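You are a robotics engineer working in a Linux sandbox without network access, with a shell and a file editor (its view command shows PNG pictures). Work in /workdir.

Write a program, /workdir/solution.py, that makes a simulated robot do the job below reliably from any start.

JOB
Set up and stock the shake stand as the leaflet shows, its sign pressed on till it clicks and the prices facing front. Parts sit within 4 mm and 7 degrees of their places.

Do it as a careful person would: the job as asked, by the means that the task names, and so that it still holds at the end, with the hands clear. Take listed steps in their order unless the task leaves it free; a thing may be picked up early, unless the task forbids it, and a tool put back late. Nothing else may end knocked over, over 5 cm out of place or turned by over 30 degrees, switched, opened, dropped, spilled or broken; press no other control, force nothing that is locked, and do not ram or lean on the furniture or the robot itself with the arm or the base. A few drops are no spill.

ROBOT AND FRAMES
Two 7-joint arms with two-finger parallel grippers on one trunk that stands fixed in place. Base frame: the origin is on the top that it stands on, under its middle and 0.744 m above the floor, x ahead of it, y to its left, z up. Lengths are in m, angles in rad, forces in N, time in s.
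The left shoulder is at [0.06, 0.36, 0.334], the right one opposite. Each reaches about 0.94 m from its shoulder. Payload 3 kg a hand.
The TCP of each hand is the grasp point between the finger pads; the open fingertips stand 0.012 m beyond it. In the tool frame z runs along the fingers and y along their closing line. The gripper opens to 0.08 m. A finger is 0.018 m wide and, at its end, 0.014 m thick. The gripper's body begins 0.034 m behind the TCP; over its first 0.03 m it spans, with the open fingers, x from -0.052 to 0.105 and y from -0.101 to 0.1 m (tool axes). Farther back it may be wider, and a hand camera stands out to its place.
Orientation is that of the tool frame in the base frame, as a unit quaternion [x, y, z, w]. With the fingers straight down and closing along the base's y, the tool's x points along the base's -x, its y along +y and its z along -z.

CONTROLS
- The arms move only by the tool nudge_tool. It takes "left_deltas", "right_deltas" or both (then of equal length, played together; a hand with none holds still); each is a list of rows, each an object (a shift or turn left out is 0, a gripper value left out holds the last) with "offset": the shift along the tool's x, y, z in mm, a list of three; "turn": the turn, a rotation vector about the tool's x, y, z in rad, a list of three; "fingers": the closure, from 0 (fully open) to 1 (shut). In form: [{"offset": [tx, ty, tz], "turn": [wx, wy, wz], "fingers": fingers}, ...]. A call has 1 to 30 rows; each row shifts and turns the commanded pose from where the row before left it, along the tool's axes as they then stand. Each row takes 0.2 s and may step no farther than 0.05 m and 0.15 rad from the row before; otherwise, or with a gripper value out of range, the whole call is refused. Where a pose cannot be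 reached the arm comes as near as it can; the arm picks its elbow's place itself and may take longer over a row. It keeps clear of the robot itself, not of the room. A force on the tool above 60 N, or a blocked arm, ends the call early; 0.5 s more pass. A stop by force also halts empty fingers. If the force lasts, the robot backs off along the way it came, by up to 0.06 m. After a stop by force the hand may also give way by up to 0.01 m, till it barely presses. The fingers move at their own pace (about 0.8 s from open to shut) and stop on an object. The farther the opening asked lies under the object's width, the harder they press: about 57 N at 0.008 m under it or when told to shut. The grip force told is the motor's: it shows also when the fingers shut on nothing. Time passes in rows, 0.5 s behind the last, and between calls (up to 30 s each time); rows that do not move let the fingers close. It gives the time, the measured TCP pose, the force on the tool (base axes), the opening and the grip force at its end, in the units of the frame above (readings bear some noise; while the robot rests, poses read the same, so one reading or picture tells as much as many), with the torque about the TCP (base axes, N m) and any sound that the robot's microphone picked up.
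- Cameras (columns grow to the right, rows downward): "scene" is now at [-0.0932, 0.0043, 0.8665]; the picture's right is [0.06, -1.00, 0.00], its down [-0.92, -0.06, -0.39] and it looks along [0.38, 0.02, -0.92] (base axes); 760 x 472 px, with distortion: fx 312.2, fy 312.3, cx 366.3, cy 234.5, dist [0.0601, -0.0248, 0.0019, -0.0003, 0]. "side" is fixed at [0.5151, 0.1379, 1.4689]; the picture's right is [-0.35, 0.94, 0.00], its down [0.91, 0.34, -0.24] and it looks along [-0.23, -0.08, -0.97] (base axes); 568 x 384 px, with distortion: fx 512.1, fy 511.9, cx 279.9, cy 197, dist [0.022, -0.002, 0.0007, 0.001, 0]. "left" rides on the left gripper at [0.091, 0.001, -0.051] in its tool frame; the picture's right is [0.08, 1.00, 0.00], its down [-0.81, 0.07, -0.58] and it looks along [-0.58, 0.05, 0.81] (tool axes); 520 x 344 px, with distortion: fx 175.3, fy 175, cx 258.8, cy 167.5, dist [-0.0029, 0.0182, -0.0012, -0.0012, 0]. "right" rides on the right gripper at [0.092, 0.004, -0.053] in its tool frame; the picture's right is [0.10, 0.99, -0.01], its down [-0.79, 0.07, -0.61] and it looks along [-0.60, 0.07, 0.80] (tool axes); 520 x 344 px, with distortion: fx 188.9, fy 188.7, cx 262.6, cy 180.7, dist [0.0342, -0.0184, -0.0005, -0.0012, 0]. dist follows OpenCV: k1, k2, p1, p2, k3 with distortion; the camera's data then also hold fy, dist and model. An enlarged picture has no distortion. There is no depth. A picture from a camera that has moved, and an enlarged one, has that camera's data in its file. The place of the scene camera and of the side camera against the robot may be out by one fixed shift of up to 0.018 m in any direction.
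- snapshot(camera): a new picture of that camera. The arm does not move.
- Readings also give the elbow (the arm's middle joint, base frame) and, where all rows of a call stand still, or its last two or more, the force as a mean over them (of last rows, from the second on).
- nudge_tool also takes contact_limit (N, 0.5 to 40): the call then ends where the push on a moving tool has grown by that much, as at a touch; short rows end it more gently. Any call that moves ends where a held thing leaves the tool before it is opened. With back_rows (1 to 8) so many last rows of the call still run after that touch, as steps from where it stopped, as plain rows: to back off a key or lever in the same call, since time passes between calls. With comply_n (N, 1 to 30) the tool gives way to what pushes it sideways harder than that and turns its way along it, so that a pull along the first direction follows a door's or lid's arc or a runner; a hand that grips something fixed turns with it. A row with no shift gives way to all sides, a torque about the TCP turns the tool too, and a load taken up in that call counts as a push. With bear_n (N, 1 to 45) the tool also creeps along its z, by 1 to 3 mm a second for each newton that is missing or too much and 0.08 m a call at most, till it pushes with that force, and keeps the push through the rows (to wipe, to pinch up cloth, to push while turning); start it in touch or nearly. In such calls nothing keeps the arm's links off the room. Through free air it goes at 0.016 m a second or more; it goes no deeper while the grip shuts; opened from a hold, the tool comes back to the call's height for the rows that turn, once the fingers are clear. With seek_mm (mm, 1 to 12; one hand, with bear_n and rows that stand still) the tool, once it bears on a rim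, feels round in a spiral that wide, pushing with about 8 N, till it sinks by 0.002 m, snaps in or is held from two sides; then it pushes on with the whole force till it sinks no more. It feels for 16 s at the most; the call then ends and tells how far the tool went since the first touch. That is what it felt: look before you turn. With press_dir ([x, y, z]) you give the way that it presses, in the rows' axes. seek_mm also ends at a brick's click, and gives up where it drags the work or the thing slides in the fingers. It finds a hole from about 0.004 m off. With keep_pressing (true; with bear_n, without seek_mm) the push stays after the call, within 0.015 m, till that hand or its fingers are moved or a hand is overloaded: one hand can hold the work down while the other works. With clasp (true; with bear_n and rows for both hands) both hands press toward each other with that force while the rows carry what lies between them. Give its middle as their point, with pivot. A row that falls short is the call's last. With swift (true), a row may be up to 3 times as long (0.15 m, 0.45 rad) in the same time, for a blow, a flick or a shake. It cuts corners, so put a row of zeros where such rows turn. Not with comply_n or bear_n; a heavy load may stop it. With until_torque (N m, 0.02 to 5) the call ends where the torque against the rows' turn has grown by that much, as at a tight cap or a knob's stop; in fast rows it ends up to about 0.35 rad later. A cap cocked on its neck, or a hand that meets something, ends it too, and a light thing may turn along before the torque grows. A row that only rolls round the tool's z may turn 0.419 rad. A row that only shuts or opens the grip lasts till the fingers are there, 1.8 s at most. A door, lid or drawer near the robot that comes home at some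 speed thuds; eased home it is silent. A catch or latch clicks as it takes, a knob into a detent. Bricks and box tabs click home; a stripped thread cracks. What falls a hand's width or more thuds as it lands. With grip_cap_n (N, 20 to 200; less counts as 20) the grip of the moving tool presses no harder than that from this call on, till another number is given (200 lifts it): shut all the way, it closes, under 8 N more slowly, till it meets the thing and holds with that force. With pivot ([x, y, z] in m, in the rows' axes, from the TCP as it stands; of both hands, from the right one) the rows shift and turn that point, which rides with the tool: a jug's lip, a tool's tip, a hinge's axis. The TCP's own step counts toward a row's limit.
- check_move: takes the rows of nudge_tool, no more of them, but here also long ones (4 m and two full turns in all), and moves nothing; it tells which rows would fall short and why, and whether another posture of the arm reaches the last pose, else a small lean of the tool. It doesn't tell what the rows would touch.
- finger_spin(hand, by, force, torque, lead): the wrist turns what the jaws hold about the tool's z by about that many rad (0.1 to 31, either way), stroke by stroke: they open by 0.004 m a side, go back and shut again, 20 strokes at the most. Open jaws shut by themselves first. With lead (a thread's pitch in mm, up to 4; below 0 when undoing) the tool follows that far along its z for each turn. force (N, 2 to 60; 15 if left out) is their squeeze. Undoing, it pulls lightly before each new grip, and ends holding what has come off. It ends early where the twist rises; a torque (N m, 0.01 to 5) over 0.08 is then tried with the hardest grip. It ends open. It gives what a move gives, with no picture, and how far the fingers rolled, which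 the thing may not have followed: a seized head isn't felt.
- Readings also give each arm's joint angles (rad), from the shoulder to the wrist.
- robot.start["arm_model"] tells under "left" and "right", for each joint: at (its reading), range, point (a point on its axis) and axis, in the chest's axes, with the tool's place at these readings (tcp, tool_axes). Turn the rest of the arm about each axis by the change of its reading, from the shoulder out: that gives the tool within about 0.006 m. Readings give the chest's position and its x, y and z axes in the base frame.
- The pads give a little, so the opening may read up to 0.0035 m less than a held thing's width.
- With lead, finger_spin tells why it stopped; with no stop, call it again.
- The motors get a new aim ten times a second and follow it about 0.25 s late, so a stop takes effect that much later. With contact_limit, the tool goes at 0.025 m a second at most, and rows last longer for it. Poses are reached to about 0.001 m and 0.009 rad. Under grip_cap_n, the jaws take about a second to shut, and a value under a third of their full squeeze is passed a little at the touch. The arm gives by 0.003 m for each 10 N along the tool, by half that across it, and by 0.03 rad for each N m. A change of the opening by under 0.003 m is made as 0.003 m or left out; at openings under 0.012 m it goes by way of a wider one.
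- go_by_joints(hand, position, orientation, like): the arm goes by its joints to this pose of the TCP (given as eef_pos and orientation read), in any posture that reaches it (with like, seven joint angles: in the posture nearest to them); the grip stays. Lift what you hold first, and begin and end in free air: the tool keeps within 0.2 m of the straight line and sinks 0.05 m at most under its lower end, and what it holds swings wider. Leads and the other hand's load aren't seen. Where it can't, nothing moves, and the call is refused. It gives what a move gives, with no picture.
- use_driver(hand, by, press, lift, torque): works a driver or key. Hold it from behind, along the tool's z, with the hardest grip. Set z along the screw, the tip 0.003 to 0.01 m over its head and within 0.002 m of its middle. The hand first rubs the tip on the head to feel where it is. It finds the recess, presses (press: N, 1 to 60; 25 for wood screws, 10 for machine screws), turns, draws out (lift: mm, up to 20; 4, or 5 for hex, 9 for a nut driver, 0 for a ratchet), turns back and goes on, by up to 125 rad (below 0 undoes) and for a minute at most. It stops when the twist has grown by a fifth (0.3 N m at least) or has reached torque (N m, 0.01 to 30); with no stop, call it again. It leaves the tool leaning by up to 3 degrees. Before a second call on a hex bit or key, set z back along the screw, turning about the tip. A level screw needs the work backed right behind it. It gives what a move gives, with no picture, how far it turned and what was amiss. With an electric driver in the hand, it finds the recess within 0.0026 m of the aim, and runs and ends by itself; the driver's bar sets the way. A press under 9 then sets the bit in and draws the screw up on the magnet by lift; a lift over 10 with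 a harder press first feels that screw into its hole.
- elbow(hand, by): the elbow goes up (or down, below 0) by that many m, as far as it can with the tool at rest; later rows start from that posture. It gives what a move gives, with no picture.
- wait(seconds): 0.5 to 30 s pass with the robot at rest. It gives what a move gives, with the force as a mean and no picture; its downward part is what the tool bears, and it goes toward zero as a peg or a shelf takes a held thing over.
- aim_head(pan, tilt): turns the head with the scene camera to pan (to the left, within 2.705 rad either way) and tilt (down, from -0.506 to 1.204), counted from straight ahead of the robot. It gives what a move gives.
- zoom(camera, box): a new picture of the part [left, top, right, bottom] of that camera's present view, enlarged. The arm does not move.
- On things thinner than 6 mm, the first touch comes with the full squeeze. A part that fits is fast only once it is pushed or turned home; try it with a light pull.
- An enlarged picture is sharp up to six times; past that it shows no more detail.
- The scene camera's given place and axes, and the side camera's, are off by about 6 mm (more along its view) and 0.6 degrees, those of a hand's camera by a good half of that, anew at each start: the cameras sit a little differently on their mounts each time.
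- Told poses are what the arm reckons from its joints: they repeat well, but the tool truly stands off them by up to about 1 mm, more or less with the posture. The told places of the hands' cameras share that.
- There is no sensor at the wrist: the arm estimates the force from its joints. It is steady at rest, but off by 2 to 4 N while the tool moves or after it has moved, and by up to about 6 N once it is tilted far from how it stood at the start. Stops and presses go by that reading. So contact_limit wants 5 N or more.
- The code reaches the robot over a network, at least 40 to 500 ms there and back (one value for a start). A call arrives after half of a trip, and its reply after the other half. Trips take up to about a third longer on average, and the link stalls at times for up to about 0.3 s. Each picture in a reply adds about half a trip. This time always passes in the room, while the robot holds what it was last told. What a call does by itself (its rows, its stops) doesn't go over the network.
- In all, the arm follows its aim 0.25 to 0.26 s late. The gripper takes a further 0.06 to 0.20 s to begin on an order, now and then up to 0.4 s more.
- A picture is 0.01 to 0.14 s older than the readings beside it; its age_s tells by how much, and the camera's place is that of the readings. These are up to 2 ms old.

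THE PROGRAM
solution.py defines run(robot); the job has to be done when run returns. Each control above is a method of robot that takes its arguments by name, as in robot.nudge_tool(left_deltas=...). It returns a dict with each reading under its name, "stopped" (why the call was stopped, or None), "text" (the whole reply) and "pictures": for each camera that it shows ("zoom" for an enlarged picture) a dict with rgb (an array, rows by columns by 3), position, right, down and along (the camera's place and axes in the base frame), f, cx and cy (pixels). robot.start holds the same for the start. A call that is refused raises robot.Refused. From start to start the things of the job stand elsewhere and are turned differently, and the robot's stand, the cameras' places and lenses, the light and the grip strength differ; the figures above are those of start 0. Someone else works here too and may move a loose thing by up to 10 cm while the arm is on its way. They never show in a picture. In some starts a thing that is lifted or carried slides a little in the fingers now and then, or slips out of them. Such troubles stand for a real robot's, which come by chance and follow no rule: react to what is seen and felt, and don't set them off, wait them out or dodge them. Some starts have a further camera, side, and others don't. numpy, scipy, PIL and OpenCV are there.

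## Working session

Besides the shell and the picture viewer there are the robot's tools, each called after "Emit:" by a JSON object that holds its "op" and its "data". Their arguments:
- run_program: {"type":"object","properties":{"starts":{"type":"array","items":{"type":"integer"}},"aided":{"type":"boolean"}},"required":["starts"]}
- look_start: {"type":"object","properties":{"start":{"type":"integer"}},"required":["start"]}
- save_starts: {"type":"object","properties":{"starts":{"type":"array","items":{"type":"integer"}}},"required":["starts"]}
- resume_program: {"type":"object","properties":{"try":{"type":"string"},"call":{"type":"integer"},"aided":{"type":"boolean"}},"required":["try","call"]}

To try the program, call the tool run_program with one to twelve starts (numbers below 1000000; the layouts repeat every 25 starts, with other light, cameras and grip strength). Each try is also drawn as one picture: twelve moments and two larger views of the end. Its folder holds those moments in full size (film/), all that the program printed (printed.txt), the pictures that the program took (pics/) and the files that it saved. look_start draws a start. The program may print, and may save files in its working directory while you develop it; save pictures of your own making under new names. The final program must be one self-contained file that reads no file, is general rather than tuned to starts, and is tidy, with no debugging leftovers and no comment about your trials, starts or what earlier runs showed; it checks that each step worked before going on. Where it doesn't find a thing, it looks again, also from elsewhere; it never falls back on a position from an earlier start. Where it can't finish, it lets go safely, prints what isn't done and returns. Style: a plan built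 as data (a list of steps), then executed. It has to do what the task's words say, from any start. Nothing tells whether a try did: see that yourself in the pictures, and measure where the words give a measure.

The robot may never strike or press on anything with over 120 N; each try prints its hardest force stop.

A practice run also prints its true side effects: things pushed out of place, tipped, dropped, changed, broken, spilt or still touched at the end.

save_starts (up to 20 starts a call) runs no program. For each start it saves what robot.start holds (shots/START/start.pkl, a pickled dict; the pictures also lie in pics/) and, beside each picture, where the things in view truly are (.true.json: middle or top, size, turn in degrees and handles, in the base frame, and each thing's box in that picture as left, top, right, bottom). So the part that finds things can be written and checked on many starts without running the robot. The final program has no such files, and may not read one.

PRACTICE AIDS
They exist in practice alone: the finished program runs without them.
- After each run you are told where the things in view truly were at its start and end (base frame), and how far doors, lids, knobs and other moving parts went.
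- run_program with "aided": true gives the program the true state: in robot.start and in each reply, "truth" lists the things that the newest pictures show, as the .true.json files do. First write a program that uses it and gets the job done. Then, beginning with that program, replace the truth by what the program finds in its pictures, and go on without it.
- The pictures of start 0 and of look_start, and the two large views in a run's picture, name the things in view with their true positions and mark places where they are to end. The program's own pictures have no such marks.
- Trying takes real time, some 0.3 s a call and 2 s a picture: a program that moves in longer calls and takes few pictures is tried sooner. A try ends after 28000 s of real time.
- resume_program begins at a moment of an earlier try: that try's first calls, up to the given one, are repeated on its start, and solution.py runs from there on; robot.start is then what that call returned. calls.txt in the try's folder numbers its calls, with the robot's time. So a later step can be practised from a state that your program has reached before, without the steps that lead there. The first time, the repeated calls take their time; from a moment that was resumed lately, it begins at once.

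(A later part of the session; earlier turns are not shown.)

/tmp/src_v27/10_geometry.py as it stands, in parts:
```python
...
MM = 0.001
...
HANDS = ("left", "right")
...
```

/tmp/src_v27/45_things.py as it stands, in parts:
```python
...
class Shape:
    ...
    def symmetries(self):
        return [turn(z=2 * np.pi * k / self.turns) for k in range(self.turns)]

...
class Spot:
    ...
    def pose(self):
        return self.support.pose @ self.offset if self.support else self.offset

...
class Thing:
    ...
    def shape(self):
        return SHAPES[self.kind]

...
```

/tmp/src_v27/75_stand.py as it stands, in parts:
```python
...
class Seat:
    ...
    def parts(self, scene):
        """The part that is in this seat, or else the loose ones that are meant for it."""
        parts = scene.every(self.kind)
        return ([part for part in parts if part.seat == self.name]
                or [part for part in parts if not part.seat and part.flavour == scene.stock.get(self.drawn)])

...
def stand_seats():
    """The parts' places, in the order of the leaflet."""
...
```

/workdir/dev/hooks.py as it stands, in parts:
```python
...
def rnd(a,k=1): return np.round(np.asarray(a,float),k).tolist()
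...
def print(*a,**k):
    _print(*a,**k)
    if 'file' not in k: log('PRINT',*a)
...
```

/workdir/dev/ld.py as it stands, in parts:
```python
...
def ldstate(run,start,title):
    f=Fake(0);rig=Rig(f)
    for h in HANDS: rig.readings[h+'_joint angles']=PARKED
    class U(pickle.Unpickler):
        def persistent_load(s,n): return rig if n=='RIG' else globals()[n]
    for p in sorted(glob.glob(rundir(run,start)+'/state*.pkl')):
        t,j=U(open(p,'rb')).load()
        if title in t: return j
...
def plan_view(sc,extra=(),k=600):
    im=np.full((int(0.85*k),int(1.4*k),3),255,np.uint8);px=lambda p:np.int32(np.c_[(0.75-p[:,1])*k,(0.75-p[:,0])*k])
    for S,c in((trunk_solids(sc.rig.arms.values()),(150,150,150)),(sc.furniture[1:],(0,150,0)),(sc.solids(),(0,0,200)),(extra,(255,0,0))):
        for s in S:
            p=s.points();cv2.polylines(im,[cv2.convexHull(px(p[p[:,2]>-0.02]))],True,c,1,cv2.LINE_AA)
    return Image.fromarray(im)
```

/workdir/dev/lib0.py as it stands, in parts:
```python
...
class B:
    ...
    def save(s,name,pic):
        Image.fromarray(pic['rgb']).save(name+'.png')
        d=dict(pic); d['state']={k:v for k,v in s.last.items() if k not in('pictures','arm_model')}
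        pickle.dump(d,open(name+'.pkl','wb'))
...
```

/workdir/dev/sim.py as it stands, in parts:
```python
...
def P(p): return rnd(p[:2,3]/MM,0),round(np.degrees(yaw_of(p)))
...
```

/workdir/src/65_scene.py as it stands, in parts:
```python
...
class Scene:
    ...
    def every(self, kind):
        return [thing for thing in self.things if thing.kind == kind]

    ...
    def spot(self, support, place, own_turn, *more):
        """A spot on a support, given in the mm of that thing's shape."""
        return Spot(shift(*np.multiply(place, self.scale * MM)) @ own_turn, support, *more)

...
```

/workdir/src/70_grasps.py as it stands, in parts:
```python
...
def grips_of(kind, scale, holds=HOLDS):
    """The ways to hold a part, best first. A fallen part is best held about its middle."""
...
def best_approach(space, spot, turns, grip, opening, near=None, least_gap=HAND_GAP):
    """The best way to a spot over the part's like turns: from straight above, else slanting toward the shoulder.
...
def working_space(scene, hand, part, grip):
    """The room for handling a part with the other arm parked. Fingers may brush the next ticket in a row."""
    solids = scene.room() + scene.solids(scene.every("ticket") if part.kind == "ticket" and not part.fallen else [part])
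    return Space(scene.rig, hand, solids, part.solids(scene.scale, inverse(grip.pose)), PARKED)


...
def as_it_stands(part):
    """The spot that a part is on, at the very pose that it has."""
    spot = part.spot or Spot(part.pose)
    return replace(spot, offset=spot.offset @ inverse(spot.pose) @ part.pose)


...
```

```bash
cd /workdir; awk '/===== see that the hands can get at the base/,0' runs/037_start303/log.txt | grep -v "fit_support\|measure bottle" | cut -c1-190 | head -70; cat src/70_grasps.py
```

```text
[78|156|145] carry_out ===== see that the hands can get at the base
[78|156|157] next_move -> left panel None cost 1.09 grip 0.20 direct
[78|156|159] next_move -> left sign None cost 0.89 grip 0.05 direct
[78|156|181] next_move -> left divider None cost 0.91 grip 0.20 direct
[78|156|299] next_move -> left panel None cost 1.12 grip 0.20 direct
[78|156|300] next_move -> left sign None cost 0.89 grip 0.05 direct
[78|156|307] next_move -> left divider None cost 1.06 grip 0.20 direct
[78|156|370] next_move -> left panel None cost 1.10 grip 0.20 direct
[78|156|371] next_move -> left sign None cost 0.92 grip 0.05 direct
[78|156|376] next_move -> left divider None cost 1.32 grip 0.20 direct
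[78|156|434] next_move -> left panel None cost 1.15 grip 0.20 direct
[78|156|435] next_move -> left sign None cost 0.90 grip 0.05 direct
[78|156|442] next_move -> left divider None cost 1.53 grip 0.45 direct
[78|156|446] next_move -> left divider None cost 4.99 grip 2.63 direct
[78|156|453] next_move -> right bottle 0 cost 0.78 grip 0.20 direct
[78|156|461] next_move -> left bottle 1 cost 1.10 grip 0.20 direct
[78|156|466] next_move -> left bottle 2 cost 0.72 grip 0.05 direct
[78|156|467] next_move -> left bottle 0 cost 0.37 grip 0.00 direct
[78|156|471] next_move -> left bottle 1 cost 1.03 grip 0.20 direct
[78|156|472] next_move -> left bottle 2 cost 0.46 grip 0.00 direct
[78|156|472] route_to_better_place -> ([400.0, 124.0, -9.0], 0) ROUTE [[-30.0, -30.0]]
[78|156|475] bring
[86|206|499] grasp -> 0.0343 0.0334 57.0
[90|213|506] DROPPING bottle
[91|215|506] PRINT see that the hands can get at the base: dropped bottle 91
[108|241|526] locate -> LOCATE base True ([401.0, 124.0, -9.0], 0)
[111|247|532]   measure panel [28] True 0.96/0.88 moved [-0.2, 0.1, 0.1] [-0.0, 0.0, 0.0] TRUE [-0.3, -0.1, 0.3] yaw -0.1 tilt 3
[111|247|532] locate -> LOCATE rack True ([325.0, 401.0, -9.0], -87)
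[111|247|534] hunt -> bottle [('0.75', 211.0, 24.0), ('0.36', 605.0, -626.0), ('0.33', 325.0, -715.0)]
[111|247|541] fits -> bottle [23, 24, 25, 26] ['0.85 [209.0, 26.0, 50.0] t0', '0.82 [210.0, 27.0, 50.0] t1', '0.58 [212.0, 11.0, 48.0] t14']
[123|273|565] fits -> bottle [30, 32, 34] ['0.86 [210.0, 27.0, 52.0] t1', '0.85 [210.0, 27.0, 52.0] t1', '0.84 [210.0, 27.0, 52.0] t1']
[123|273|565] examine -> EXAMINE True bottle [210.0, 27.0, 52.0] [0.0, 0.0, 1.0]   TRUE [0.5, -0.4, 1.2] yaw -35.0 tilt 0
[123|273|569] next_move -> left panel None cost 1.09 grip 0.20 direct
[123|273|570] next_move -> left sign None cost 0.89 grip 0.05 direct
[123|273|575] next_move -> left divider None cost 0.91 grip 0.20 direct
[123|273|618] next_move -> left panel None cost 1.12 grip 0.20 direct
[123|273|619] next_move -> left sign None cost 0.89 grip 0.05 direct
[123|273|623] next_move -> left divider None cost 1.05 grip 0.20 direct
[123|273|673] next_move -> left panel None cost 1.13 grip 0.20 direct
[123|273|674] next_move -> left sign None cost 0.90 grip 0.05 direct
[123|273|678] next_move -> left divider None cost 1.53 grip 0.45 direct
[123|273|694] next_move -> left divider None cost 2.86 grip 1.73 ('VIA', ([318.0, 534.0, -3.0], 3))
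[123|273|700] next_move -> left bottle 0 cost 0.80 grip 0.05 direct
[123|273|711] next_move -> left bottle 1 cost 1.10 grip 0.20 direct
[123|273|717] next_move -> left bottle 2 cost 0.71 grip 0.05 direct
[123|273|717] next_move -> left bottle 0 cost 0.37 grip 0.00 direct
[123|273|720] next_move -> left bottle 1 cost 1.02 grip 0.20 direct
[123|273|721] next_move -> left bottle 2 cost 0.46 grip 0.00 direct
[123|273|721] route_to_better_place -> ([401.0, 124.0, -9.0], 0) ROUTE [[-30.0, -30.0]]
[123|273|721] drag DRAG left base ([401.0, 124.0, -9.0], 0) ([371.0, 94.0, -9.0], 0) [34.0, 67.0, 32.0] 0.3
[127|309|739]   measure base [35] True 0.95/0.93 moved [-1.3, 0.1, 0.0] [0.0, 0.0, -0.1] TRUE [0.0, 1.1, 0.6] yaw 0.2 tilt 0
[130|316|744] grasp -> 0.0207 0.0207 57.2
[139|334|762] locate -> LOCATE base True ([375.0, 96.0, -9.0], 0)
[139|334|762] carry_out ===== stand the back panel in the base
[139|334|762] sits -> False -
[139|334|766] next_move -> left panel None cost 1.14 grip 0.20 direct
[139|334|766] bring
[142|343|771]   measure rack [37] True 0.82/0.68 moved [-1.4, -0.6, 0.0] [0.0, 0.0, 0.1] TRUE [1.3, -0.3, 0.4] yaw -0.2 tilt 0
[143|343|772]   measure panel [38] True 0.91/0.86 moved [0.2, -0.4, 0.1] [-0.0, 0.0, -0.1] TRUE [1.0, 0.8, 0.2] yaw -0.1 tilt 3
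[146|351|776] grasp -> 0.0031 0.0030 56.8
[153|360|790]   measure panel [39] True 0.84/0.92 moved [-0.8, -0.1, -0.1] [-0.1, 0.1, 0.1] TRUE [0.6, 0.5, 1.2] yaw 0.1 tilt 0
[154|360|791]   measure base [40] True 0.93/0.92 moved [0.2, 1.4, 0.0] [0.0, 0.0, -0.2] TRUE [-0.1, 0.2, 0.6] yaw 0.4 tilt 0
[156|366|798] sink -> True left [-0.6, -0.4, -0.1] open 0.0031 F [1.7, -0.2, -1.3]
[158|370|801]   measure panel [] False 0.00/0.00 moved [0.0, 0.0, 0.0] [0.0, 0.0, -0.0] TRUE [0.4, -2.2, 69.3] yaw 0.4 tilt 0
[167|383|812]   measure base [42, 44] True 0.94/0.92 moved [-0.1, -0.6, 0.0] [0.0, 0.0, 0.1] TRUE [0.0, 0.8, 0.6] yaw 0.3 tilt 0
[167|383|813]   measure panel [41, 43] True 0.94/0.93 moved [-0.4, 0.6, 0.1] [0.0, 0.0, -0.2] TRUE [0.1, -0.1, 0.2] yaw 0.5 tilt 0
[167|383|813] sits -> True [0.7, 0.2]
[167|383|813] carry_out ===== see that the hands can get at the tickets
[167|383|813] carry_out ===== press the sign on till it clicks
[167|383|813] sits -> False -


# ---------------------------------------------------------------------------
# Choosing how to take a part from where it is to where it goes
# ---------------------------------------------------------------------------

HAND_GAP = 0.0025
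HOVER = 0.005
STRADDLE = 0.04


@dataclass
class Grip:
    """The tool's pose in the part's frame, the width that it holds, and the openings to take and to let go.

    In a pinch, only the fingertips hold the part's edges.
    """
    pose: np.ndarray
    width: float
    opening: float
    release: float
    cost: float
    pinch: bool = False

    def hover(self, pose):
        """The offset from which the fingertips feel their way down beside a part that lies at that pose."""
        return HOVER * pose[:3, 1] * np.sign(pose[2, 1]) * (self.pinch and abs(pose[2, 1]) > 0.5)


# The turns (degrees) of a hand that comes from above, for fingers that close on a part's faces, ends, or top and foot.
FACES = ((0, 0, 0), (0, 0, 180))
ENDS = ((0, 0, 90), (0, 0, -90))
TOP_AND_FOOT = ((90, 0, 0), (-90, 0, 0))


@dataclass(frozen=True)
class Hold:
    """A family of grips, in mm and degrees.

    It has the width held, the spare opening to take and to let go, the pads' depths under the top and their places
    on it, the hand's turns and its tilts about the closing line, and the lever at which the part's weight begins to
    tell. Where a thickness is given, only the fingertips hold the part's edges, and do not reach past its far face.
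    """
    kind: str
    width: float
    spare: tuple
    depths: tuple
    xs: tuple = (0,)
    ys: tuple = (0,)
    turns: tuple = FACES[:1]
    tilts: range = range(-50, 51, 10)
    lever: float = np.inf
    thickness: float = 0.0


HOLDS = (Hold("base", 5.2, (17, 17), (18,), (-91.3, 91.3), (0, -30, 30), ENDS, range(-40, 41, 20)),
         Hold("base", 21, (17, 17), (18,), (0, -35, 35, -70, 70), (68.2,), FACES, range(-40, 41, 20)),
         Hold("panel", 3, (20, 24), (22, 13), (0, -25, 25, -60, 60), lever=30),
         Hold("sign", 4, (20, 24), (22, 13), (0, -25, 25, -50, 50, -75, 75), lever=30),
         Hold("divider", 3, (17, 11), (22, 13), (0, -20, 20, -40, 40), lever=80),
         Hold("ticket", 46, (10, 4), (13, 6), turns=ENDS, tilts=range(-70, 71, 5)),
         Hold("bottle", 34, (22, 8), (7,)))

# Holds from all sides, for a part that has fallen.
COARSE, FINE = range(-180, 180, 15), range(-180, 180, 5)
ODD_HOLDS = (Hold("panel", 3, (22, 24), (18, 75, 132), (0, -70, 70), tilts=COARSE, lever=80),
             Hold("sign", 4, (22, 24), (13, 27), (0, -40, 40, -58, 58, -76, 76), tilts=COARSE, lever=40),
             Hold("sign", 10, (22, 24), (50,), (0, -40, 40, -76, 76), tilts=COARSE, lever=40),
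             Hold("sign", 58, (14, 14), (29,), (0, -14, 14), (0,), TOP_AND_FOOT[:1], FINE[::2], 10, thickness=4),
             Hold("divider", 3, (22, 18), (13, 29, 45), (0, -45, 45), tilts=COARSE, lever=60),
             Hold("divider", 58, (14, 14), (29,), (0, -18, 18, -36, 36), (0,), TOP_AND_FOOT[:1], FINE[::2], 25, 3),
             Hold("ticket", 4, (22, 14), (11, 21, 31), (0, -12, 12), (0,), FACES, COARSE, 35),
             Hold("ticket", 46, (10, 6), (7, 14, 21, 28, 35), (0,), (0,), ENDS, FINE, 18, thickness=4),
             Hold("ticket", 42, (10, 6), (21,), (0, -15, 15), (0,), TOP_AND_FOOT, FINE, 18, thickness=4),
             Hold("bottle", 50, (16, 14), (48, 62, 76, 100), tilts=FINE, lever=25),
             Hold("bottle", 34, (22, 14), (7,), tilts=COARSE, lever=37))


def tool_on(hold, about, tilt):
    """The tool's pose about the place that its pads hold."""
    pose = turn(*np.radians(about)) @ FINGERS_DOWN @ turn(y=np.radians(tilt))
    if not hold.thickness:
        return pose @ shift(z=-0.007 if hold.width > 40 else -0.003)
    slope, facing = pose[1, 0] * np.sign(pose[1, 2]), max(abs(pose[1, 2]), 0.1)
    edge = 9 * np.clip(1.6 * slope, -1, 1)
    back = 12 + ((9 - abs(edge)) * abs(slope) - hold.thickness / 2) / facing
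    return pose @ shift(-edge * MM, 0, -back * MM)


@cache
def grips_of(kind, scale, holds=HOLDS):
    """The ways to hold a part, best first. A fallen part is best held about its middle."""
    own, grips = Obstacles(Thing(kind, np.eye(4)).solids(scale)), []
    for hold in (hold for hold in holds if hold.kind == kind):
        openings = (hold.width * scale + np.array([0, *hold.spare])) * MM
        for depth, x, y, about, tilt in itertools.product(hold.depths, hold.xs, hold.ys, hold.turns, hold.tilts):
            place = (np.array([x, y, SHAPES[kind].height]) * scale - depth * UP) * MM
            pose = shift(*place) @ tool_on(hold, about, tilt)
            if hold in HOLDS:
                cost = (tilt / 45) ** 2 + abs(x) / hold.lever + (hold.depths[0] - depth) / 10
            else:
                cost = (np.hypot(x, SHAPES[kind].height / 2 - depth) / hold.lever) ** 2
            if hold.thickness:
                cost += 1.5 * pose[1, 0] ** 2 if abs(pose[1, 2]) > 0.62 else np.inf
            if cost < np.inf and (own.distance(apply(pose, HAND_BALLS[:, :3])) - HAND_BALLS[:, 3]).min() > HAND_GAP:
                grips.append(Grip(pose, *openings, cost, bool(hold.thickness)))
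    return sorted(grips, key=lambda grip: grip.cost)


@dataclass
class Approach:
    """A way in to a part's pose: the part's turn, offsets from there outward, and the posture at the outer end."""
    cost: float = np.inf
    turn: np.ndarray = None
    offsets: np.ndarray = None
    joints: np.ndarray = None

    def __bool__(self):
        return self.joints is not None


def best_approach(space, spot, turns, grip, opening, near=None, least_gap=HAND_GAP):
    """The best way to a spot over the part's like turns: from straight above, else slanting toward the shoulder.

    While the fingers straddle the part, the way does not slant along their closing line.
    """
    best, rises, hover = Approach(), np.arange(0, 0.18, 0.015), grip.hover(spot.pose)
    outward = unit((spot.pose[:3, 3] - space.arm.shoulder) * [1, 1, 0])
    for own_turn in turns:
        tool = spot.pose @ own_turn @ grip.pose
        if space.finger_gap(shift(*hover) @ [tool], opening)[0] < least_gap or not len(joints := space.postures(tool)):
            continue
        corners = spot.corners(tool)
        inner = np.concatenate([np.linspace(a, b, 3, endpoint=False) for a, b in zip([hover, *corners], corners)])
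        straddling = np.minimum(rises, max(STRADDLE - corners[-1, 2], 0))
        aside = np.outer(rises, outward) - np.outer(straddling, outward @ tool[:3, 1] * tool[:3, 1])
        for slant in (0.0, 0.7, 1.6):
            offsets = np.concatenate([inner, corners[-1] + np.outer(rises, UP) + slant * aside])
            poses = np.array([shift(*offset) @ tool for offset in offsets])
            loaded, parted = space.hand_gap(poses), space.parting_gap(tool, offsets, FINGER_SWEEP)
            top = np.argmax((loaded > TRAVEL_GAP) & (parted > 0.015) & (offsets[:, 2] >= max(corners[-1, 2], 0.055)))
            gap = space.finger_gap(poses[:top + 1], opening).min()
            if (not top or gap < least_gap or (slant and loaded[len(inner):top + 1].min() < 0)
                    or space.parting_gap(tool, offsets[:top + 1], finger_balls(opening)).min() < -HAND_GAP):
                continue
            cost, outer = space.best_posture(poses[[*range(0, top, 3), top]], near, joints)
            cost += max(0.0, 1 - gap / 0.008) + 0.2 * slant
            if cost < best.cost:
                best = Approach(cost, own_turn, np.array([*corners, *offsets[len(inner) + 1:top + 1]]), outer)
            if cost < 1.5 or top == len(inner):
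                break
    return best


@dataclass
class Move:
    """One hand's way to take a part and to set it on a spot."""
    cost: float = np.inf
    hand: str = None
    part: Thing = None
    grip: Grip = None
    taking: Approach = None
    spot: Spot = None

    def __bool__(self):
        return self.hand is not None


def working_space(scene, hand, part, grip):
    """The room for handling a part with the other arm parked. Fingers may brush the next ticket in a row."""
    solids = scene.room() + scene.solids(scene.every("ticket") if part.kind == "ticket" and not part.fallen else [part])
    return Space(scene.rig, hand, solids, part.solids(scene.scale, inverse(grip.pose)), PARKED)


def within_reach(scene, part, spot, cost):
    """Whether a hand can hold a part on a spot at less than that cost."""
    return any(best_approach(working_space(scene, hand, part, grip), spot, part.shape.symmetries(), grip,
                             grip.release).cost < cost - grip.cost
               for grip in grips_of(part.kind, scene.scale) if grip.cost < cost for hand in HANDS)


def best_move(scene, part, source, spot, most=np.inf, ways=None):
    """The best move of a part from one spot to another. A move like one that was tried before counts as harder."""
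    best, turns = Move(most), part.shape.symmetries()
    for grip, hand in itertools.product(grips_of(part.kind, scene.scale), HANDS) if ways is None else ways:
        if grip.cost + 1.0 > best.cost:
            break
        space = working_space(scene, hand, part, grip)
        doubt = 1.5 ** sum(hand == used and gap_between(grip.pose, pose)[1] < 0.3 for used, pose in part.tried)
        setting = best_approach(space, spot, turns, grip, grip.release, least_gap=HAND_GAP + 1.5 * MM * grip.pinch)
        if grip.cost + doubt * setting.cost < best.cost:
            taking = best_approach(space, source, turns, grip, grip.opening, setting.joints)
            if (cost := grip.cost + doubt * (setting.cost + taking.cost)) < best.cost:
                best = Move(cost, hand, part, grip, taking, spot)
    return best


def as_it_stands(part):
    """The spot that a part is on, at the very pose that it has."""
    spot = part.spot or Spot(part.pose)
    return replace(spot, offset=spot.offset @ inverse(spot.pose) @ part.pose)


def best_drag(scene, part, step, grips=()):
    """The best move that drags a part by a step. Held near the line that its middle follows, it turns least."""
    best, turns = Move(12), [np.eye(4)] if grips else part.shape.symmetries()
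    for grip, hand in itertools.product(grips or grips_of(part.kind, scene.scale), HANDS):
        cost = grip.cost + (np.cross(step, (part.pose @ grip.pose)[:3, 3] - scene.middle(part))[2] / 0.002) ** 2
        if cost + 1.0 > best.cost:
            continue
        space = Space(scene.rig, hand, scene.room() + scene.solids([part]), (), PARKED)
        if taking := best_approach(space, Spot(part.pose), turns, grip, grip.opening):
            move = Move(cost + taking.cost, hand, part, grip, taking, Spot(shift(*step) @ part.pose))
            poses = drag_poses(move)
            move.cost += space.best_posture(poses, None, taking.joints[None])[0]
            if move.cost < best.cost and space.finger_gap(poses, grip.opening).min() > HAND_GAP:
                best = move
    if not best:
        raise NoWay(f"no hand can drag the {part.stack[0].kind}")
    return best


def drag_poses(move):
    """The tool's poses on its way down to a part, along the table with it and up again."""
    step, offsets = (move.spot.pose - move.part.pose)[:3, 3], move.taking.offsets
    tool = move.part.pose @ move.taking.turn @ move.grip.pose
    return np.array([shift(*offset) @ tool for offset in (*offsets[::-1], *np.linspace(0, step, 7), *offsets + step)])


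def free_spots(scene, part, spots):
    others = Obstacles(scene.solids([part, scene.the("rack")]))
    return [spot for spot in spots if others.distance(scene.points(Thing(part.kind, spot.pose))).min() > 0.008]


def rack_spots(scene, part, quarters=0):
    """The free places in the rack's slots for a part that is upended by so many quarter turns."""
    slots = [(x, y, yaw) for kind, x, y, yaw in RACK_SLOTS if kind == part.kind]
    if part.kind == "ticket":
        slots = [(x, y, yaw) for x, y in [(-66, SIGN_SLOT), (0, SIGN_SLOT), (66, SIGN_SLOT)] for yaw in (0, 180)]
    elif part.kind == "divider":
        slots += [(x, RACK_SLOTS[0][2], 0) for x in (-25, 25)]
    elif part.kind == "sign" and quarters:
        slots += [(x, SIGN_SLOT, 0) for x in (-55, 55)]
    rise = abs(quarters) * scene.scale * (part.shape.solids[0].half[0] - part.shape.height * MM / 2)
    return free_spots(scene, part, [
        scene.spot(scene.the("rack"), (x, y, RACK_FLOOR),
                   turn(z=np.radians(yaw)) @ shift(z=rise) @ upended(part.shape, scene.scale, quarters))
        for x, y, yaw in slots])


def free_places(scene, part, need, keep_clear=()):
    """Places on the table with so much room about them: the roomiest and the nearest to a part first."""
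    places = grid(np.linspace(0.16, 0.54, 20), np.linspace(-0.38, 0.3, 35), [scene.table])
    room = np.minimum.reduce([Obstacles(scene.furniture + scene.solids([part])).distance(places),
                              scene.rig.trunk.distance(places) - 0.05,
                              *[Obstacles(keep_clear).distance(places + z * UP) + 0.02 for z in (0, 0.06, 0.12)]])
    while room.max() > need:
        place = places[np.argmax(np.minimum(room, 0.11) - 0.05 * np.linalg.norm(places - part.pose[:3, 3], axis=1))]
        room[np.linalg.norm(places - place, axis=1) < 0.12] = 0
        yield place


def resting_spots(scene, part, keep_clear=()):
    """Free spots where a part can be stood, to be taken again in another way: in the rack, then on the table."""
    turns = {"bottle": 1, "ticket": 4}.get(part.kind, 0)
    return rack_spots(scene, part) + [Spot(shift(*place) @ turn(z=quarters * np.pi / 2))
                                      for place in free_places(scene, part, 0.065, keep_clear) for quarters in range(turns)]


def next_move(scene, parts, spot):
    """The best move that brings one of the parts to the spot, or else to where it can be taken there from."""
    best = min((best_move(scene, part, as_it_stands(part), spot) for part in parts), key=lambda move: move.cost)
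    for part in parts if best.cost > 8 else ():
        for rest in resting_spots(scene, part):
            if best_move(scene, part, rest, spot, min(best.cost - 3, 6)):
                if move := best_move(scene, part, as_it_stands(part), rest, best.cost - 3):
                    return move
    if not best:
        raise NoWay(f"no hand can take the {parts[0].kind} to its place")
    return best
```

```bash
cd /workdir; cat dev/ld.py dev/sim.py dev/t23.py; cat src/60_motion.py
```

```text
exec(open('/workdir/dev/off.py').read())
from PIL import Image
from mont import mont
def rnd(a,k=1): return np.round(np.asarray(a,float),k).tolist()
def last(): return sorted(glob.glob('/workdir/runs/*'))[-1]
def ldv(run,n):
    if isinstance(run,int): run=glob.glob('/workdir/runs/%03d_*'%run)[0]
    d=pickle.load(open('%s/p%03d.pkl'%(run,n),'rb'));v=View.__new__(View);v.__dict__.update(d['view'])
    v.covers=[Solid(**s) for s in v.covers];v.image=v.rgb.astype(np.float32);v.d=d;v.things=[Thing(**t) for t in d['things']]
    return v
def draw(v,items,k=2,solids=(),gain=None):
    a=v.rgb*(gain or 230/np.percentile(v.rgb,99));im=cv2.resize(np.clip(a,0,255).astype(np.uint8),None,fx=k,fy=k,interpolation=cv2.INTER_CUBIC)
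    for shape,pose,s in items:
        P=moved(pose,s,np.zeros(7));e=apply(P,shape.edges_seen_from(apply(np.linalg.inv(P),v.eye)))
        ok=v.shows(e.mean(1),[x.placed(pose,s) for x in shape.solids]+list(solids),0.0003)
        for (p,q),o in zip((v.project(e)+0.5)*k-0.5,ok):
            if o: m=p+(q-p)*0.5;cv2.line(im,tuple((p*16).astype(int).tolist()),tuple((m*16).astype(int).tolist()),(255,0,0),1,cv2.LINE_AA,4)
    cv2.putText(im,str(v.__dict__.get('n','')),(3,14),0,0.5,(0,255,255))
    return Image.fromarray(im)
def recal(V,P0,s):
    M=[]
    for v in V:
        f=Fit(P0,s)
        for sp in(spread(7,7,yaw=3,size=0.05),spread(2,2,0,.4,.4,1,0.015)): f=fit([v],SHAPES['base'],f.pose,f.scale,sp)
        M+=f.matches
    return calibrate(M,P0,s,{h:np.eye(4) for h in HANDS})
def rundir(run,start): return '/workdir/runs/%03d_start%d'%(run,start)
def ldstate(run,start,title):
    f=Fake(0);rig=Rig(f)
    for h in HANDS: rig.readings[h+'_joint angles']=PARKED
    class U(pickle.Unpickler):
        def persistent_load(s,n): return rig if n=='RIG' else globals()[n]
    for p in sorted(glob.glob(rundir(run,start)+'/state*.pkl')):
        t,j=U(open(p,'rb')).load()
        if title in t: return j
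def P(p): return rnd(p[:2,3]/MM,0),round(np.degrees(yaw_of(p)))
def plan_view(sc,extra=(),k=600):
    im=np.full((int(0.85*k),int(1.4*k),3),255,np.uint8);px=lambda p:np.int32(np.c_[(0.75-p[:,1])*k,(0.75-p[:,0])*k])
    for S,c in((trunk_solids(sc.rig.arms.values()),(150,150,150)),(sc.furniture[1:],(0,150,0)),(sc.solids(),(0,0,200)),(extra,(255,0,0))):
        for s in S:
            p=s.points();cv2.polylines(im,[cv2.convexHull(px(p[p[:,2]>-0.02]))],True,c,1,cv2.LINE_AA)
    return Image.fromarray(im)
exec(open('/workdir/dev/ld.py').read());exec(open('/workdir/dev/layouts.py').read().split('def things_of')[0])
def job_of(l,k=0):
    f=Fake(k);f.snapshot=lambda camera:f.start
    job=Job(f);sc=job.scene;sc.scale=s=l['s'];sc.table=l['z'];sc.unexplored=[]
    for h in HANDS: job.rig.readings[h+'_joint angles']=PARKED
    L=l['leaflet'];ls=L['size'][0]/0.42;LP=shift(*L['centre'][:2],l['z'])@turn(z=np.radians(L['yaw']))
    sc.furniture=[WALL.placed(shift(*LP[:3,3])@shift(0.118)@turn(z=[-.055,0,.03,-.045,.02,0,-.03,.075,.1,0,.075,.08][k%25] if k%25<12 else 0)),SHAPES['leaflet'].solids[0].placed(LP,ls).grown(5*MM)]
    rack=Thing('rack',l['rack']);sc.things=[Thing('base',l['base']),rack]
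    for kind,x,y,a in RACK_SLOTS:
        sp=sc.spot(rack,(x,y,RACK_FLOOR),turn(z=np.radians(a)));sc.things.append(Thing(kind,sp.pose,sp))
    rng=np.random.default_rng(k)
    for t,fl,fv in zip(sc.every('ticket'),l['flips'],rng.permutation(3)):
        t.flavour=fv
        if not fl: t.spot=replace(t.spot,offset=t.spot.offset@HALF_TURN);t.pose=t.spot.pose
    B=(list(l['bottles'])+[shift(0.3,-0.55-0.08*i,l['z']) for i in range(6)])[:6]
    sc.things+=[Thing('bottle',p,Spot(p),flavour=i%3) for i,p in enumerate(B)]
    sc.stock={(r,i):i for r in ROWS for i in range(3)}
    return job
def dry(job,kinds=None):
    sc=job.scene;out=[]
    for seat in stand_seats():
        spot=seat.spot(sc);parts=seat.parts(sc)
        txt=''
        try:
            while kinds is None or seat.kind in kinds:
                m=next_move(sc,parts,spot);parts=[m.part];txt+='%s%.1f'%(m.hand[0].upper(),m.cost)
                m.part.pose,m.part.spot=m.spot.pose,m.spot
                if m.spot is spot: break
        except NoWay: txt+='XXX'
        seat.settle(sc,parts[0])
        if txt: out.append(seat.kind[0]+':'+txt)
    return out
def P(p): return rnd(p[:2,3]/MM,0),round(np.degrees(yaw_of(p)))
def job_at(k):
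    if k<12: return job_of(layout(k),k)
    run=max(int(os.path.basename(d)[:3]) for d in glob.glob('/workdir/runs/*_start%d'%k) if '034_' in d or '030_' in d)
    j=ldstate(run,k,'see that the hands') or ldstate(run,k,'stand the back');j.scene.lost=[];return j
import os
exec(open('/workdir/dev/sim.py').read())
for k in map(int,sys.argv[1:]):
    t=time.time();job=job_at(k);sc=job.scene;im0=plan_view(sc,k=450);b=sc.the('base');p0=P(b.pose);r=route_to_better_place(sc,stand_seats());z=swept_room(sc,r);out=[]
    while m:=next_clearing(sc,z): out.append((P(m.part.pose)[0],P(m.spot.pose)[0]));m.part.pose,m.part.spot=m.spot.pose,m.spot
    for st in np.diff(r,axis=0):
        m=best_drag(sc,b,st);out.append((m.hand,rnd(m.grip.pose[:2,3]/MM,0),round(m.cost,1)));b.pose=m.spot.pose
    print(k,p0,'->',rnd(r[1:,:2]/MM,0),out,'%.0fs'%(time.time()-t),flush=True)
    M=Image.new('RGB',(2*im0.size[0],im0.size[1]));M.paste(im0,(0,0));M.paste(plan_view(sc,z[::3],k=450),(im0.size[0],0));M.save('/tmp/room%d.png'%k)
    print('   ',*dry(job),flush=True)


# ---------------------------------------------------------------------------
# Free space and paths
# ---------------------------------------------------------------------------

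SELF_GAP = 0.012
FOLD_GAP = 0.035
ARM_GAP = 0.045
LINK_GAP = 0.012
TRAVEL_GAP = 0.022
CRUISE = 0.14
PARKED = np.array([-1.2, -0.3, 0.0, 2.1, 0.0, 1.3, 0.0])
JOINT_WEIGHT = np.array([1.0, 1.0, 0.8, 0.8, 0.5, 0.5, 0.25])
LINK_RADII = LINK_BALLS[:, 4] * MM


def ball_gaps(points_a, radii_a, points_b, radii_b):
    """Least gap between two sets of balls, for each posture."""
    square = ((points_a ** 2).sum(-1)[..., :, None] + (points_b ** 2).sum(-1)[..., None, :]
              - 2 * points_a @ np.swapaxes(points_b, -1, -2))
    return (np.sqrt(np.maximum(square, 0)) - radii_a[:, None] - radii_b).min(axis=(-1, -2))


class Space:
    """The room that one arm has, with a given load, among given solids."""

    def __init__(self, rig, hand, solids, load=(), other_joints=None):
        self.arm = rig.arms[hand]
        self.things, self.load, self.trunk, self.feet = Obstacles(solids), Obstacles(load), rig.trunk, rig.feet
        balls = np.concatenate([HAND_BALLS, FINGER_SWEEP, *[np.pad(part.points(), ((0, 0), (0, 1))) for part in load]])
        self.points, self.radii = balls[:, :3], balls[:, 3]
        other = other_hand(hand)
        frames = rig.arms[other].frames(rig.joints(other) if other_joints is None else other_joints)
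        other_balls = np.concatenate([HAND_BALLS[HAND_BALLS[:, 3] > 0.015], [[0, 0, -0.03, 0.06]]])
        self.other_points = np.concatenate([Arm.balls(frames)[0], apply(frames[0, 7], other_balls[:, :3])])
        self.other_radii = np.concatenate([LINK_RADII, other_balls[:, 3]]) + ARM_GAP - SELF_GAP

    def hand_gap(self, poses):
        """Gap from the hand and its load to the things, for each tool pose."""
        points = carried_points(np.reshape(poses, (-1, 4, 4)), self.points)
        return (self.things.distance(points) - self.radii).min(axis=1)

    def finger_gap(self, poses, opening):
        """Gap from the bare hand, at that opening, to the things."""
        balls = np.concatenate([HAND_BALLS, finger_balls(opening)])
        return (self.things.distance(carried_points(poses, balls[:, :3])) - balls[:, 3]).min(axis=1)

    def parting_gap(self, tool, offsets, fingers):
        """Gap from the hand, with these balls for fingers, to a load that stays behind while the tool is offset."""
        balls = np.concatenate([HAND_BALLS, fingers])
        return (self.load.distance(balls[:, :3] + (offsets @ tool[:3, :3])[:, None]) - balls[:, 3]).min(axis=1)

    def hand_trunk_gap(self, poses):
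        points = carried_points(np.reshape(poses, (-1, 4, 4)), self.points)
        return (self.trunk.distance(points) - self.radii).min(axis=1)

    def link_gaps(self, frames):
        """Gaps from the links to the things, and from the arm to the rest of the robot."""
        links, hand = Arm.balls(frames), carried_points(frames[:, 7], self.points)
        number = LINK_BALLS[:, 0]
        moving, wrist, shoulder = number >= 3, number >= 5, number <= 2
        far_from_hand = (number <= 4) | ((number == 5) & (LINK_BALLS[:, 3] < -100))
        to_things = (self.things.distance(links[:, moving]) - LINK_RADII[moving]).min(axis=1)
        to_robot = np.minimum.reduce([
            (self.trunk.distance(links[:, moving]) - LINK_RADII[moving]).min(axis=1),
            ball_gaps(links[:, wrist], LINK_RADII[wrist], links[:, shoulder], LINK_RADII[shoulder]),
            ball_gaps(hand, self.radii, links[:, far_from_hand], LINK_RADII[far_from_hand]),
            ball_gaps(links, LINK_RADII, self.other_points, self.other_radii),
            ball_gaps(hand, self.radii, self.other_points, self.other_radii)])
        return to_things, to_robot

    def fold_gap(self, frames):
        """Gap from the forearm and the gripper to the shoulder and the arms' feet."""
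        links, number = Arm.balls(frames), LINK_BALLS[:, 0]
        hand = np.concatenate([HAND_BALLS + [0, 0, 0, 0.01], FINGER_SWEEP])
        points = np.concatenate([links[:, number >= 5], carried_points(frames[:, 7], hand[:, :3])], axis=1)
        radii = np.concatenate([LINK_RADII[number >= 5], hand[:, 3]])
        return np.minimum(ball_gaps(points, radii, links[:, number <= 2], LINK_RADII[number <= 2]),
                          (self.feet.distance(points) - radii).min(axis=1))

    def travel_room(self, joints):
        """How much more room each posture has than free travel needs."""
        frames = self.arm.frames(joints)
        to_things, to_robot = self.link_gaps(frames)
        return np.minimum.reduce([np.minimum(to_things, self.hand_gap(frames[:, 7])) - TRAVEL_GAP,
                                  np.minimum(to_robot, self.hand_trunk_gap(frames[:, 7])) - SELF_GAP,
                                  self.fold_gap(frames) - FOLD_GAP])

    def postures(self, pose):
        """Unlike postures in which the arm has room to reach a pose."""
        if self.hand_trunk_gap(pose)[0] < SELF_GAP:
            return []
        joints = self.arm.postures(pose)
        joints = joints[np.unique(np.round(joints / 0.2), axis=0, return_index=True)[1]]
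        return joints[np.isfinite(self.strain(joints))] if len(joints) else []

    def best_posture(self, poses, near, joints):
        """The best way from one of the postures through a chain of close poses: its cost and its last posture."""
        if self.hand_trunk_gap(poses).min() < SELF_GAP:
            return np.inf, None
        strain = np.zeros(len(joints))
        for pose in poses:
            if len(joints):
                joints, reached = self.arm.follow(joints, pose)
                strain = np.maximum(strain, self.strain(joints))
                keep = reached & np.isfinite(strain)
                joints, strain = joints[keep], strain[keep]
        if len(joints):
            keep = self.travel_room(joints) > -0.006
            joints, strain = joints[keep], strain[keep]
        if not len(joints):
            return np.inf, None
        cost = strain + 0.25 * joints[:, 2] ** 2 + 0.1 * joints[:, 0] ** 2 + 0.06 * joints[:, 4] ** 2
        if near is not None:
            cost = cost + 0.25 * np.linalg.norm((joints - near) * JOINT_WEIGHT, axis=1)
        return cost.min(), joints[np.argmin(cost)]

    def strain(self, joints):
        """A cost that grows as a posture nears an obstacle, a joint's end or a stretched arm."""
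        frames = self.arm.frames(joints)
        to_things, to_robot = self.link_gaps(frames)
        spare = np.array([(to_things - LINK_GAP) / 0.025, (to_robot - SELF_GAP) / 0.02,
                          (self.fold_gap(frames) - FOLD_GAP) / 0.025,
                          self.arm.slack(joints) / 0.17, (joints[:, 3] - 0.75) / 0.4])
        return np.where(spare.min(axis=0) < 0, np.inf, [1.5, 1.5, 2, 4.5, 1.5] @ np.maximum(1 - spare, 0) ** 2)

    def passes(self, a, b, need):
        count = int(np.abs((b - a) * JOINT_WEIGHT).sum() / 0.05) + 2
        samples = np.linspace(a, b, count)
        return all(np.all(self.travel_room(part) >= need(part)) for part in (samples[::6], samples))

    def route(self, start, goal):
        """A path from start to goal, if need be by way of the parked posture; or None."""
        if direct := self.path(start, goal):
            return direct
        out, back = self.path(start, PARKED), self.path(PARKED, goal)
        return out and back and out + back[1:]

    def path(self, start, goal):
        """Postures that lead from start to goal by straight joint moves, or None."""
        ends = np.array([start, goal])
        lacks = np.minimum(self.travel_room(ends) - 0.002, 0)

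        def need(joints):
            """Where an end lacks room, the way may lack a little too; as much as the end only close to it."""
            far = np.linalg.norm((joints[:, None] - ends) * JOINT_WEIGHT, axis=2) > 0.4
            return np.where(far, np.maximum(lacks, -0.008), lacks).min(axis=1)

        trees = [self.raised(end, need) for end in ends]
        for up, down in sorted(itertools.product(*trees), key=self.crossing_cost):
            if self.passes(up[-1], down[-1], need):
                return self.shortened(up, need) + self.shortened(down, need)[::-1]
        chance = np.random.default_rng(0)
        for attempt in range(1500):
            centre = start + (goal - start) * chance.random()
            centre[1:6] += (PARKED - centre)[1:6] * chance.random()
            aim = centre + chance.normal(size=7) * (0.15 + attempt / 700)
            aim = np.clip(aim, self.arm.low + 0.15, self.arm.high - 0.15)
            if self.travel_room(aim)[0] < 0.01:
                continue
            grown = [self.grow(tree, aim, need) for tree in trees]
            if all(grown):
                return self.shortened(trees[0][-1] + trees[1][-1][-2::-1], need)
        return None

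    def crossing_cost(self, routes):
        """Prefers to cross between two routes' ends above the height of the bottles, and no higher than that."""
        tools = self.arm.frames([route[-1] for route in routes])[:, 7]
        lowest = (carried_points(tools, self.points)[..., 2] - self.radii).min(axis=1)
        far = np.linalg.norm(tools[0, :2, 3] - tools[1, :2, 3]) > 0.05
        return sum(map(len, routes)) + 100 * far * np.maximum(CRUISE - lowest, 0).sum()

    def raised(self, joints, need):
        """Routes that lift the tool straight up from a posture."""
        routes = [[joints]]
        for _ in range(4):
            last = routes[-1][-1]
            (higher,), (reached,) = self.arm.follow(last, shift(z=0.06) @ self.arm.tool(last))
            if not reached or self.arm.slack(higher) < 2 * JOINT_SLACK or not self.passes(last, higher, need):
                break
            routes.append(routes[-1] + [higher])
        return routes

    def grow(self, routes, aim, need):
        """Extends the nearest route toward the aim; tells whether it got there."""
        route = min(routes, key=lambda r: np.linalg.norm((r[-1] - aim) * JOINT_WEIGHT))
        for share in (1.0, 0.5, 0.2):
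            end = route[-1] + (aim - route[-1]) * share
            if self.passes(route[-1], end, need):
                routes.append(route + [end])
                return share == 1.0
        return False

    def shortened(self, route, need):
        short, at = [route[0]], 0
        while at < len(route) - 1:
            at = next(k for k in range(len(route) - 1, at, -1)
                      if k == at + 1 or self.passes(route[at], route[k], need))
            short.append(route[at])
        return short


def other_hand(hand):
    return HANDS[1 - HANDS.index(hand)]
```

```bash
cd /workdir; cat > /tmp/a.py <<'E'
exec(open('/workdir/dev/sim.py').read())
j=ldstate(37,303,'right divider');sc=j.scene;sc.lost=[]
plan_view(sc).save('/tmp/m.png')
seat=[s for s in stand_seats() if s.name=='right divider'][0];part=seat.parts(sc)[0];spot=seat.spot(sc)
print(P(part.pose),P(spot.pose),sc.scale,[P(d.pose) for d in sc.every('divider')])
for g in grips_of('divider',sc.scale):
    r=[]
    for h in HANDS:
        sp=working_space(sc,h,part,g)
        r+=[best_approach(sp,as_it_stands(part),part.shape.symmetries(),g,g.opening).cost,best_approach(sp,spot,part.shape.symmetries(),g,g.release).cost]
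    if np.isfinite(r[1]) or np.isfinite(r[3]): print(rnd(g.pose[:3,3]/MM,0),round(np.degrees(np.arctan2(g.pose[0,2],-g.pose[2,2]))),'%.2f'%g.cost,rnd(r))
E
OMP_NUM_THREADS=1 python /tmp/a.py | head -70; grep -h "next_move\|ROUTE" runs/03[0-4]_start3/log.txt runs/03[0-4]_start28/log.txt 2>/dev/null | grep "divider\|ROUTE" | head -20
```

```text
([331.0, 269.0], 3) ([404.0, 100.0], 90) 0.9837476123814907 [([346.0, 100.0], 90), ([331.0, 269.0], 3)]
[-0.0, 0.0, 38.0] 0 0.00 [inf, 1.7, inf, 1.0]
[-1.0, 0.0, 38.0] 10 0.05 [inf, 0.9, inf, 0.1]
[-1.0, 0.0, 38.0] 20 0.20 [inf, 0.3, inf, 0.1]
[-20.0, 0.0, 38.0] 0 0.25 [inf, 0.8, inf, 0.1]
[-20.0, 0.0, 38.0] 10 0.30 [inf, 0.9, inf, 0.1]
[-21.0, 0.0, 38.0] 20 0.45 [inf, 0.3, inf, 0.1]
[19.0, 0.0, 38.0] 20 0.45 [inf, 0.6, inf, 0.1]
[-39.0, 0.0, 38.0] 0 0.50 [inf, 1.1, inf, 0.4]
[-40.0, 0.0, 38.0] 10 0.55 [inf, 0.6, inf, 0.3]
[-39.0, 0.0, 38.0] -10 0.55 [inf, 0.6, inf, 0.5]
[-40.0, 0.0, 38.0] 20 0.70 [inf, 0.2, inf, 0.1]
[40.0, 0.0, 38.0] -20 0.70 [inf, 0.1, inf, 0.1]
[-0.0, 0.0, 47.0] 0 0.90 [inf, 1.8, inf, 1.0]
[-41.0, 0.0, 38.0] 30 0.94 [inf, 0.2, inf, 0.2]
[41.0, 0.0, 38.0] -30 0.94 [inf, 0.1, inf, 0.3]
[-1.0, 0.0, 47.0] 10 0.95 [inf, 0.9, inf, 0.1]
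[-1.0, 0.0, 47.0] 20 1.10 [inf, 0.3, inf, 0.1]
[-20.0, 0.0, 47.0] 0 1.15 [inf, 0.9, inf, 0.1]
[-20.0, 0.0, 47.0] 10 1.20 [inf, 0.6, inf, 0.1]
[-41.0, 0.0, 37.0] 40 1.29 [inf, inf, inf, 0.4]
[41.0, 0.0, 37.0] -40 1.29 [inf, 0.3, inf, inf]
[-2.0, 0.0, 47.0] 30 1.34 [inf, 0.2, inf, 0.1]
[-21.0, 0.0, 47.0] 20 1.35 [inf, 0.3, inf, 0.1]
[19.0, 0.0, 47.0] 20 1.35 [inf, 0.4, inf, 0.1]
[-39.0, 0.0, 47.0] 0 1.40 [inf, 0.8, inf, 0.1]
[-40.0, 0.0, 47.0] 10 1.45 [inf, 0.4, inf, 0.1]
[-39.0, 0.0, 47.0] -10 1.45 [inf, 0.3, inf, 0.1]
[-21.0, 0.0, 47.0] 30 1.59 [inf, 0.1, inf, 0.1]
[18.0, 0.0, 47.0] 30 1.59 [inf, 0.3, inf, 0.1]
[21.0, 0.0, 47.0] -30 1.59 [inf, 0.1, inf, 0.1]
[-40.0, 0.0, 47.0] 20 1.60 [inf, 0.2, inf, 0.1]
[40.0, 0.0, 47.0] -20 1.60 [inf, 0.1, inf, 0.1]
[-2.0, 0.0, 46.0] 40 1.69 [inf, 0.4, inf, 0.5]
[2.0, 0.0, 46.0] -40 1.69 [inf, 0.3, inf, 0.5]
[42.0, 0.0, 37.0] -50 1.73 [inf, 0.6, inf, inf]
[-41.0, 0.0, 47.0] 30 1.84 [inf, 0.1, inf, 0.1]
[41.0, 0.0, 47.0] -30 1.84 [inf, 0.1, inf, 0.2]
[-22.0, 0.0, 46.0] 40 1.94 [inf, 0.4, inf, 0.5]
[18.0, 0.0, 46.0] 40 1.94 [inf, 0.4, inf, 0.5]
[22.0, 0.0, 46.0] -40 1.94 [inf, 0.3, inf, 0.6]
[-41.0, 0.0, 46.0] 40 2.19 [inf, 0.8, inf, 0.2]
[41.0, 0.0, 46.0] -40 2.19 [inf, 0.1, inf, 1.0]
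[-42.0, 0.0, 46.0] 50 2.63 [inf, inf, inf, 0.5]
[42.0, 0.0, 46.0] -50 2.63 [inf, 0.3, inf, inf]
[75|181|248] next_move -> left divider None cost 0.92 grip 0.20 direct
[75|181|390] next_move -> left divider None cost 1.07 grip 0.20 direct
[75|181|449] next_move -> left divider None cost 0.88 grip 0.20 direct
[75|181|451] next_move -> right divider None cost 1.57 grip 0.30 direct
[75|181|479] route_to_better_place -> ([400.0, 124.0, -9.0], 0) ROUTE [[30.0, 0.0]]
```

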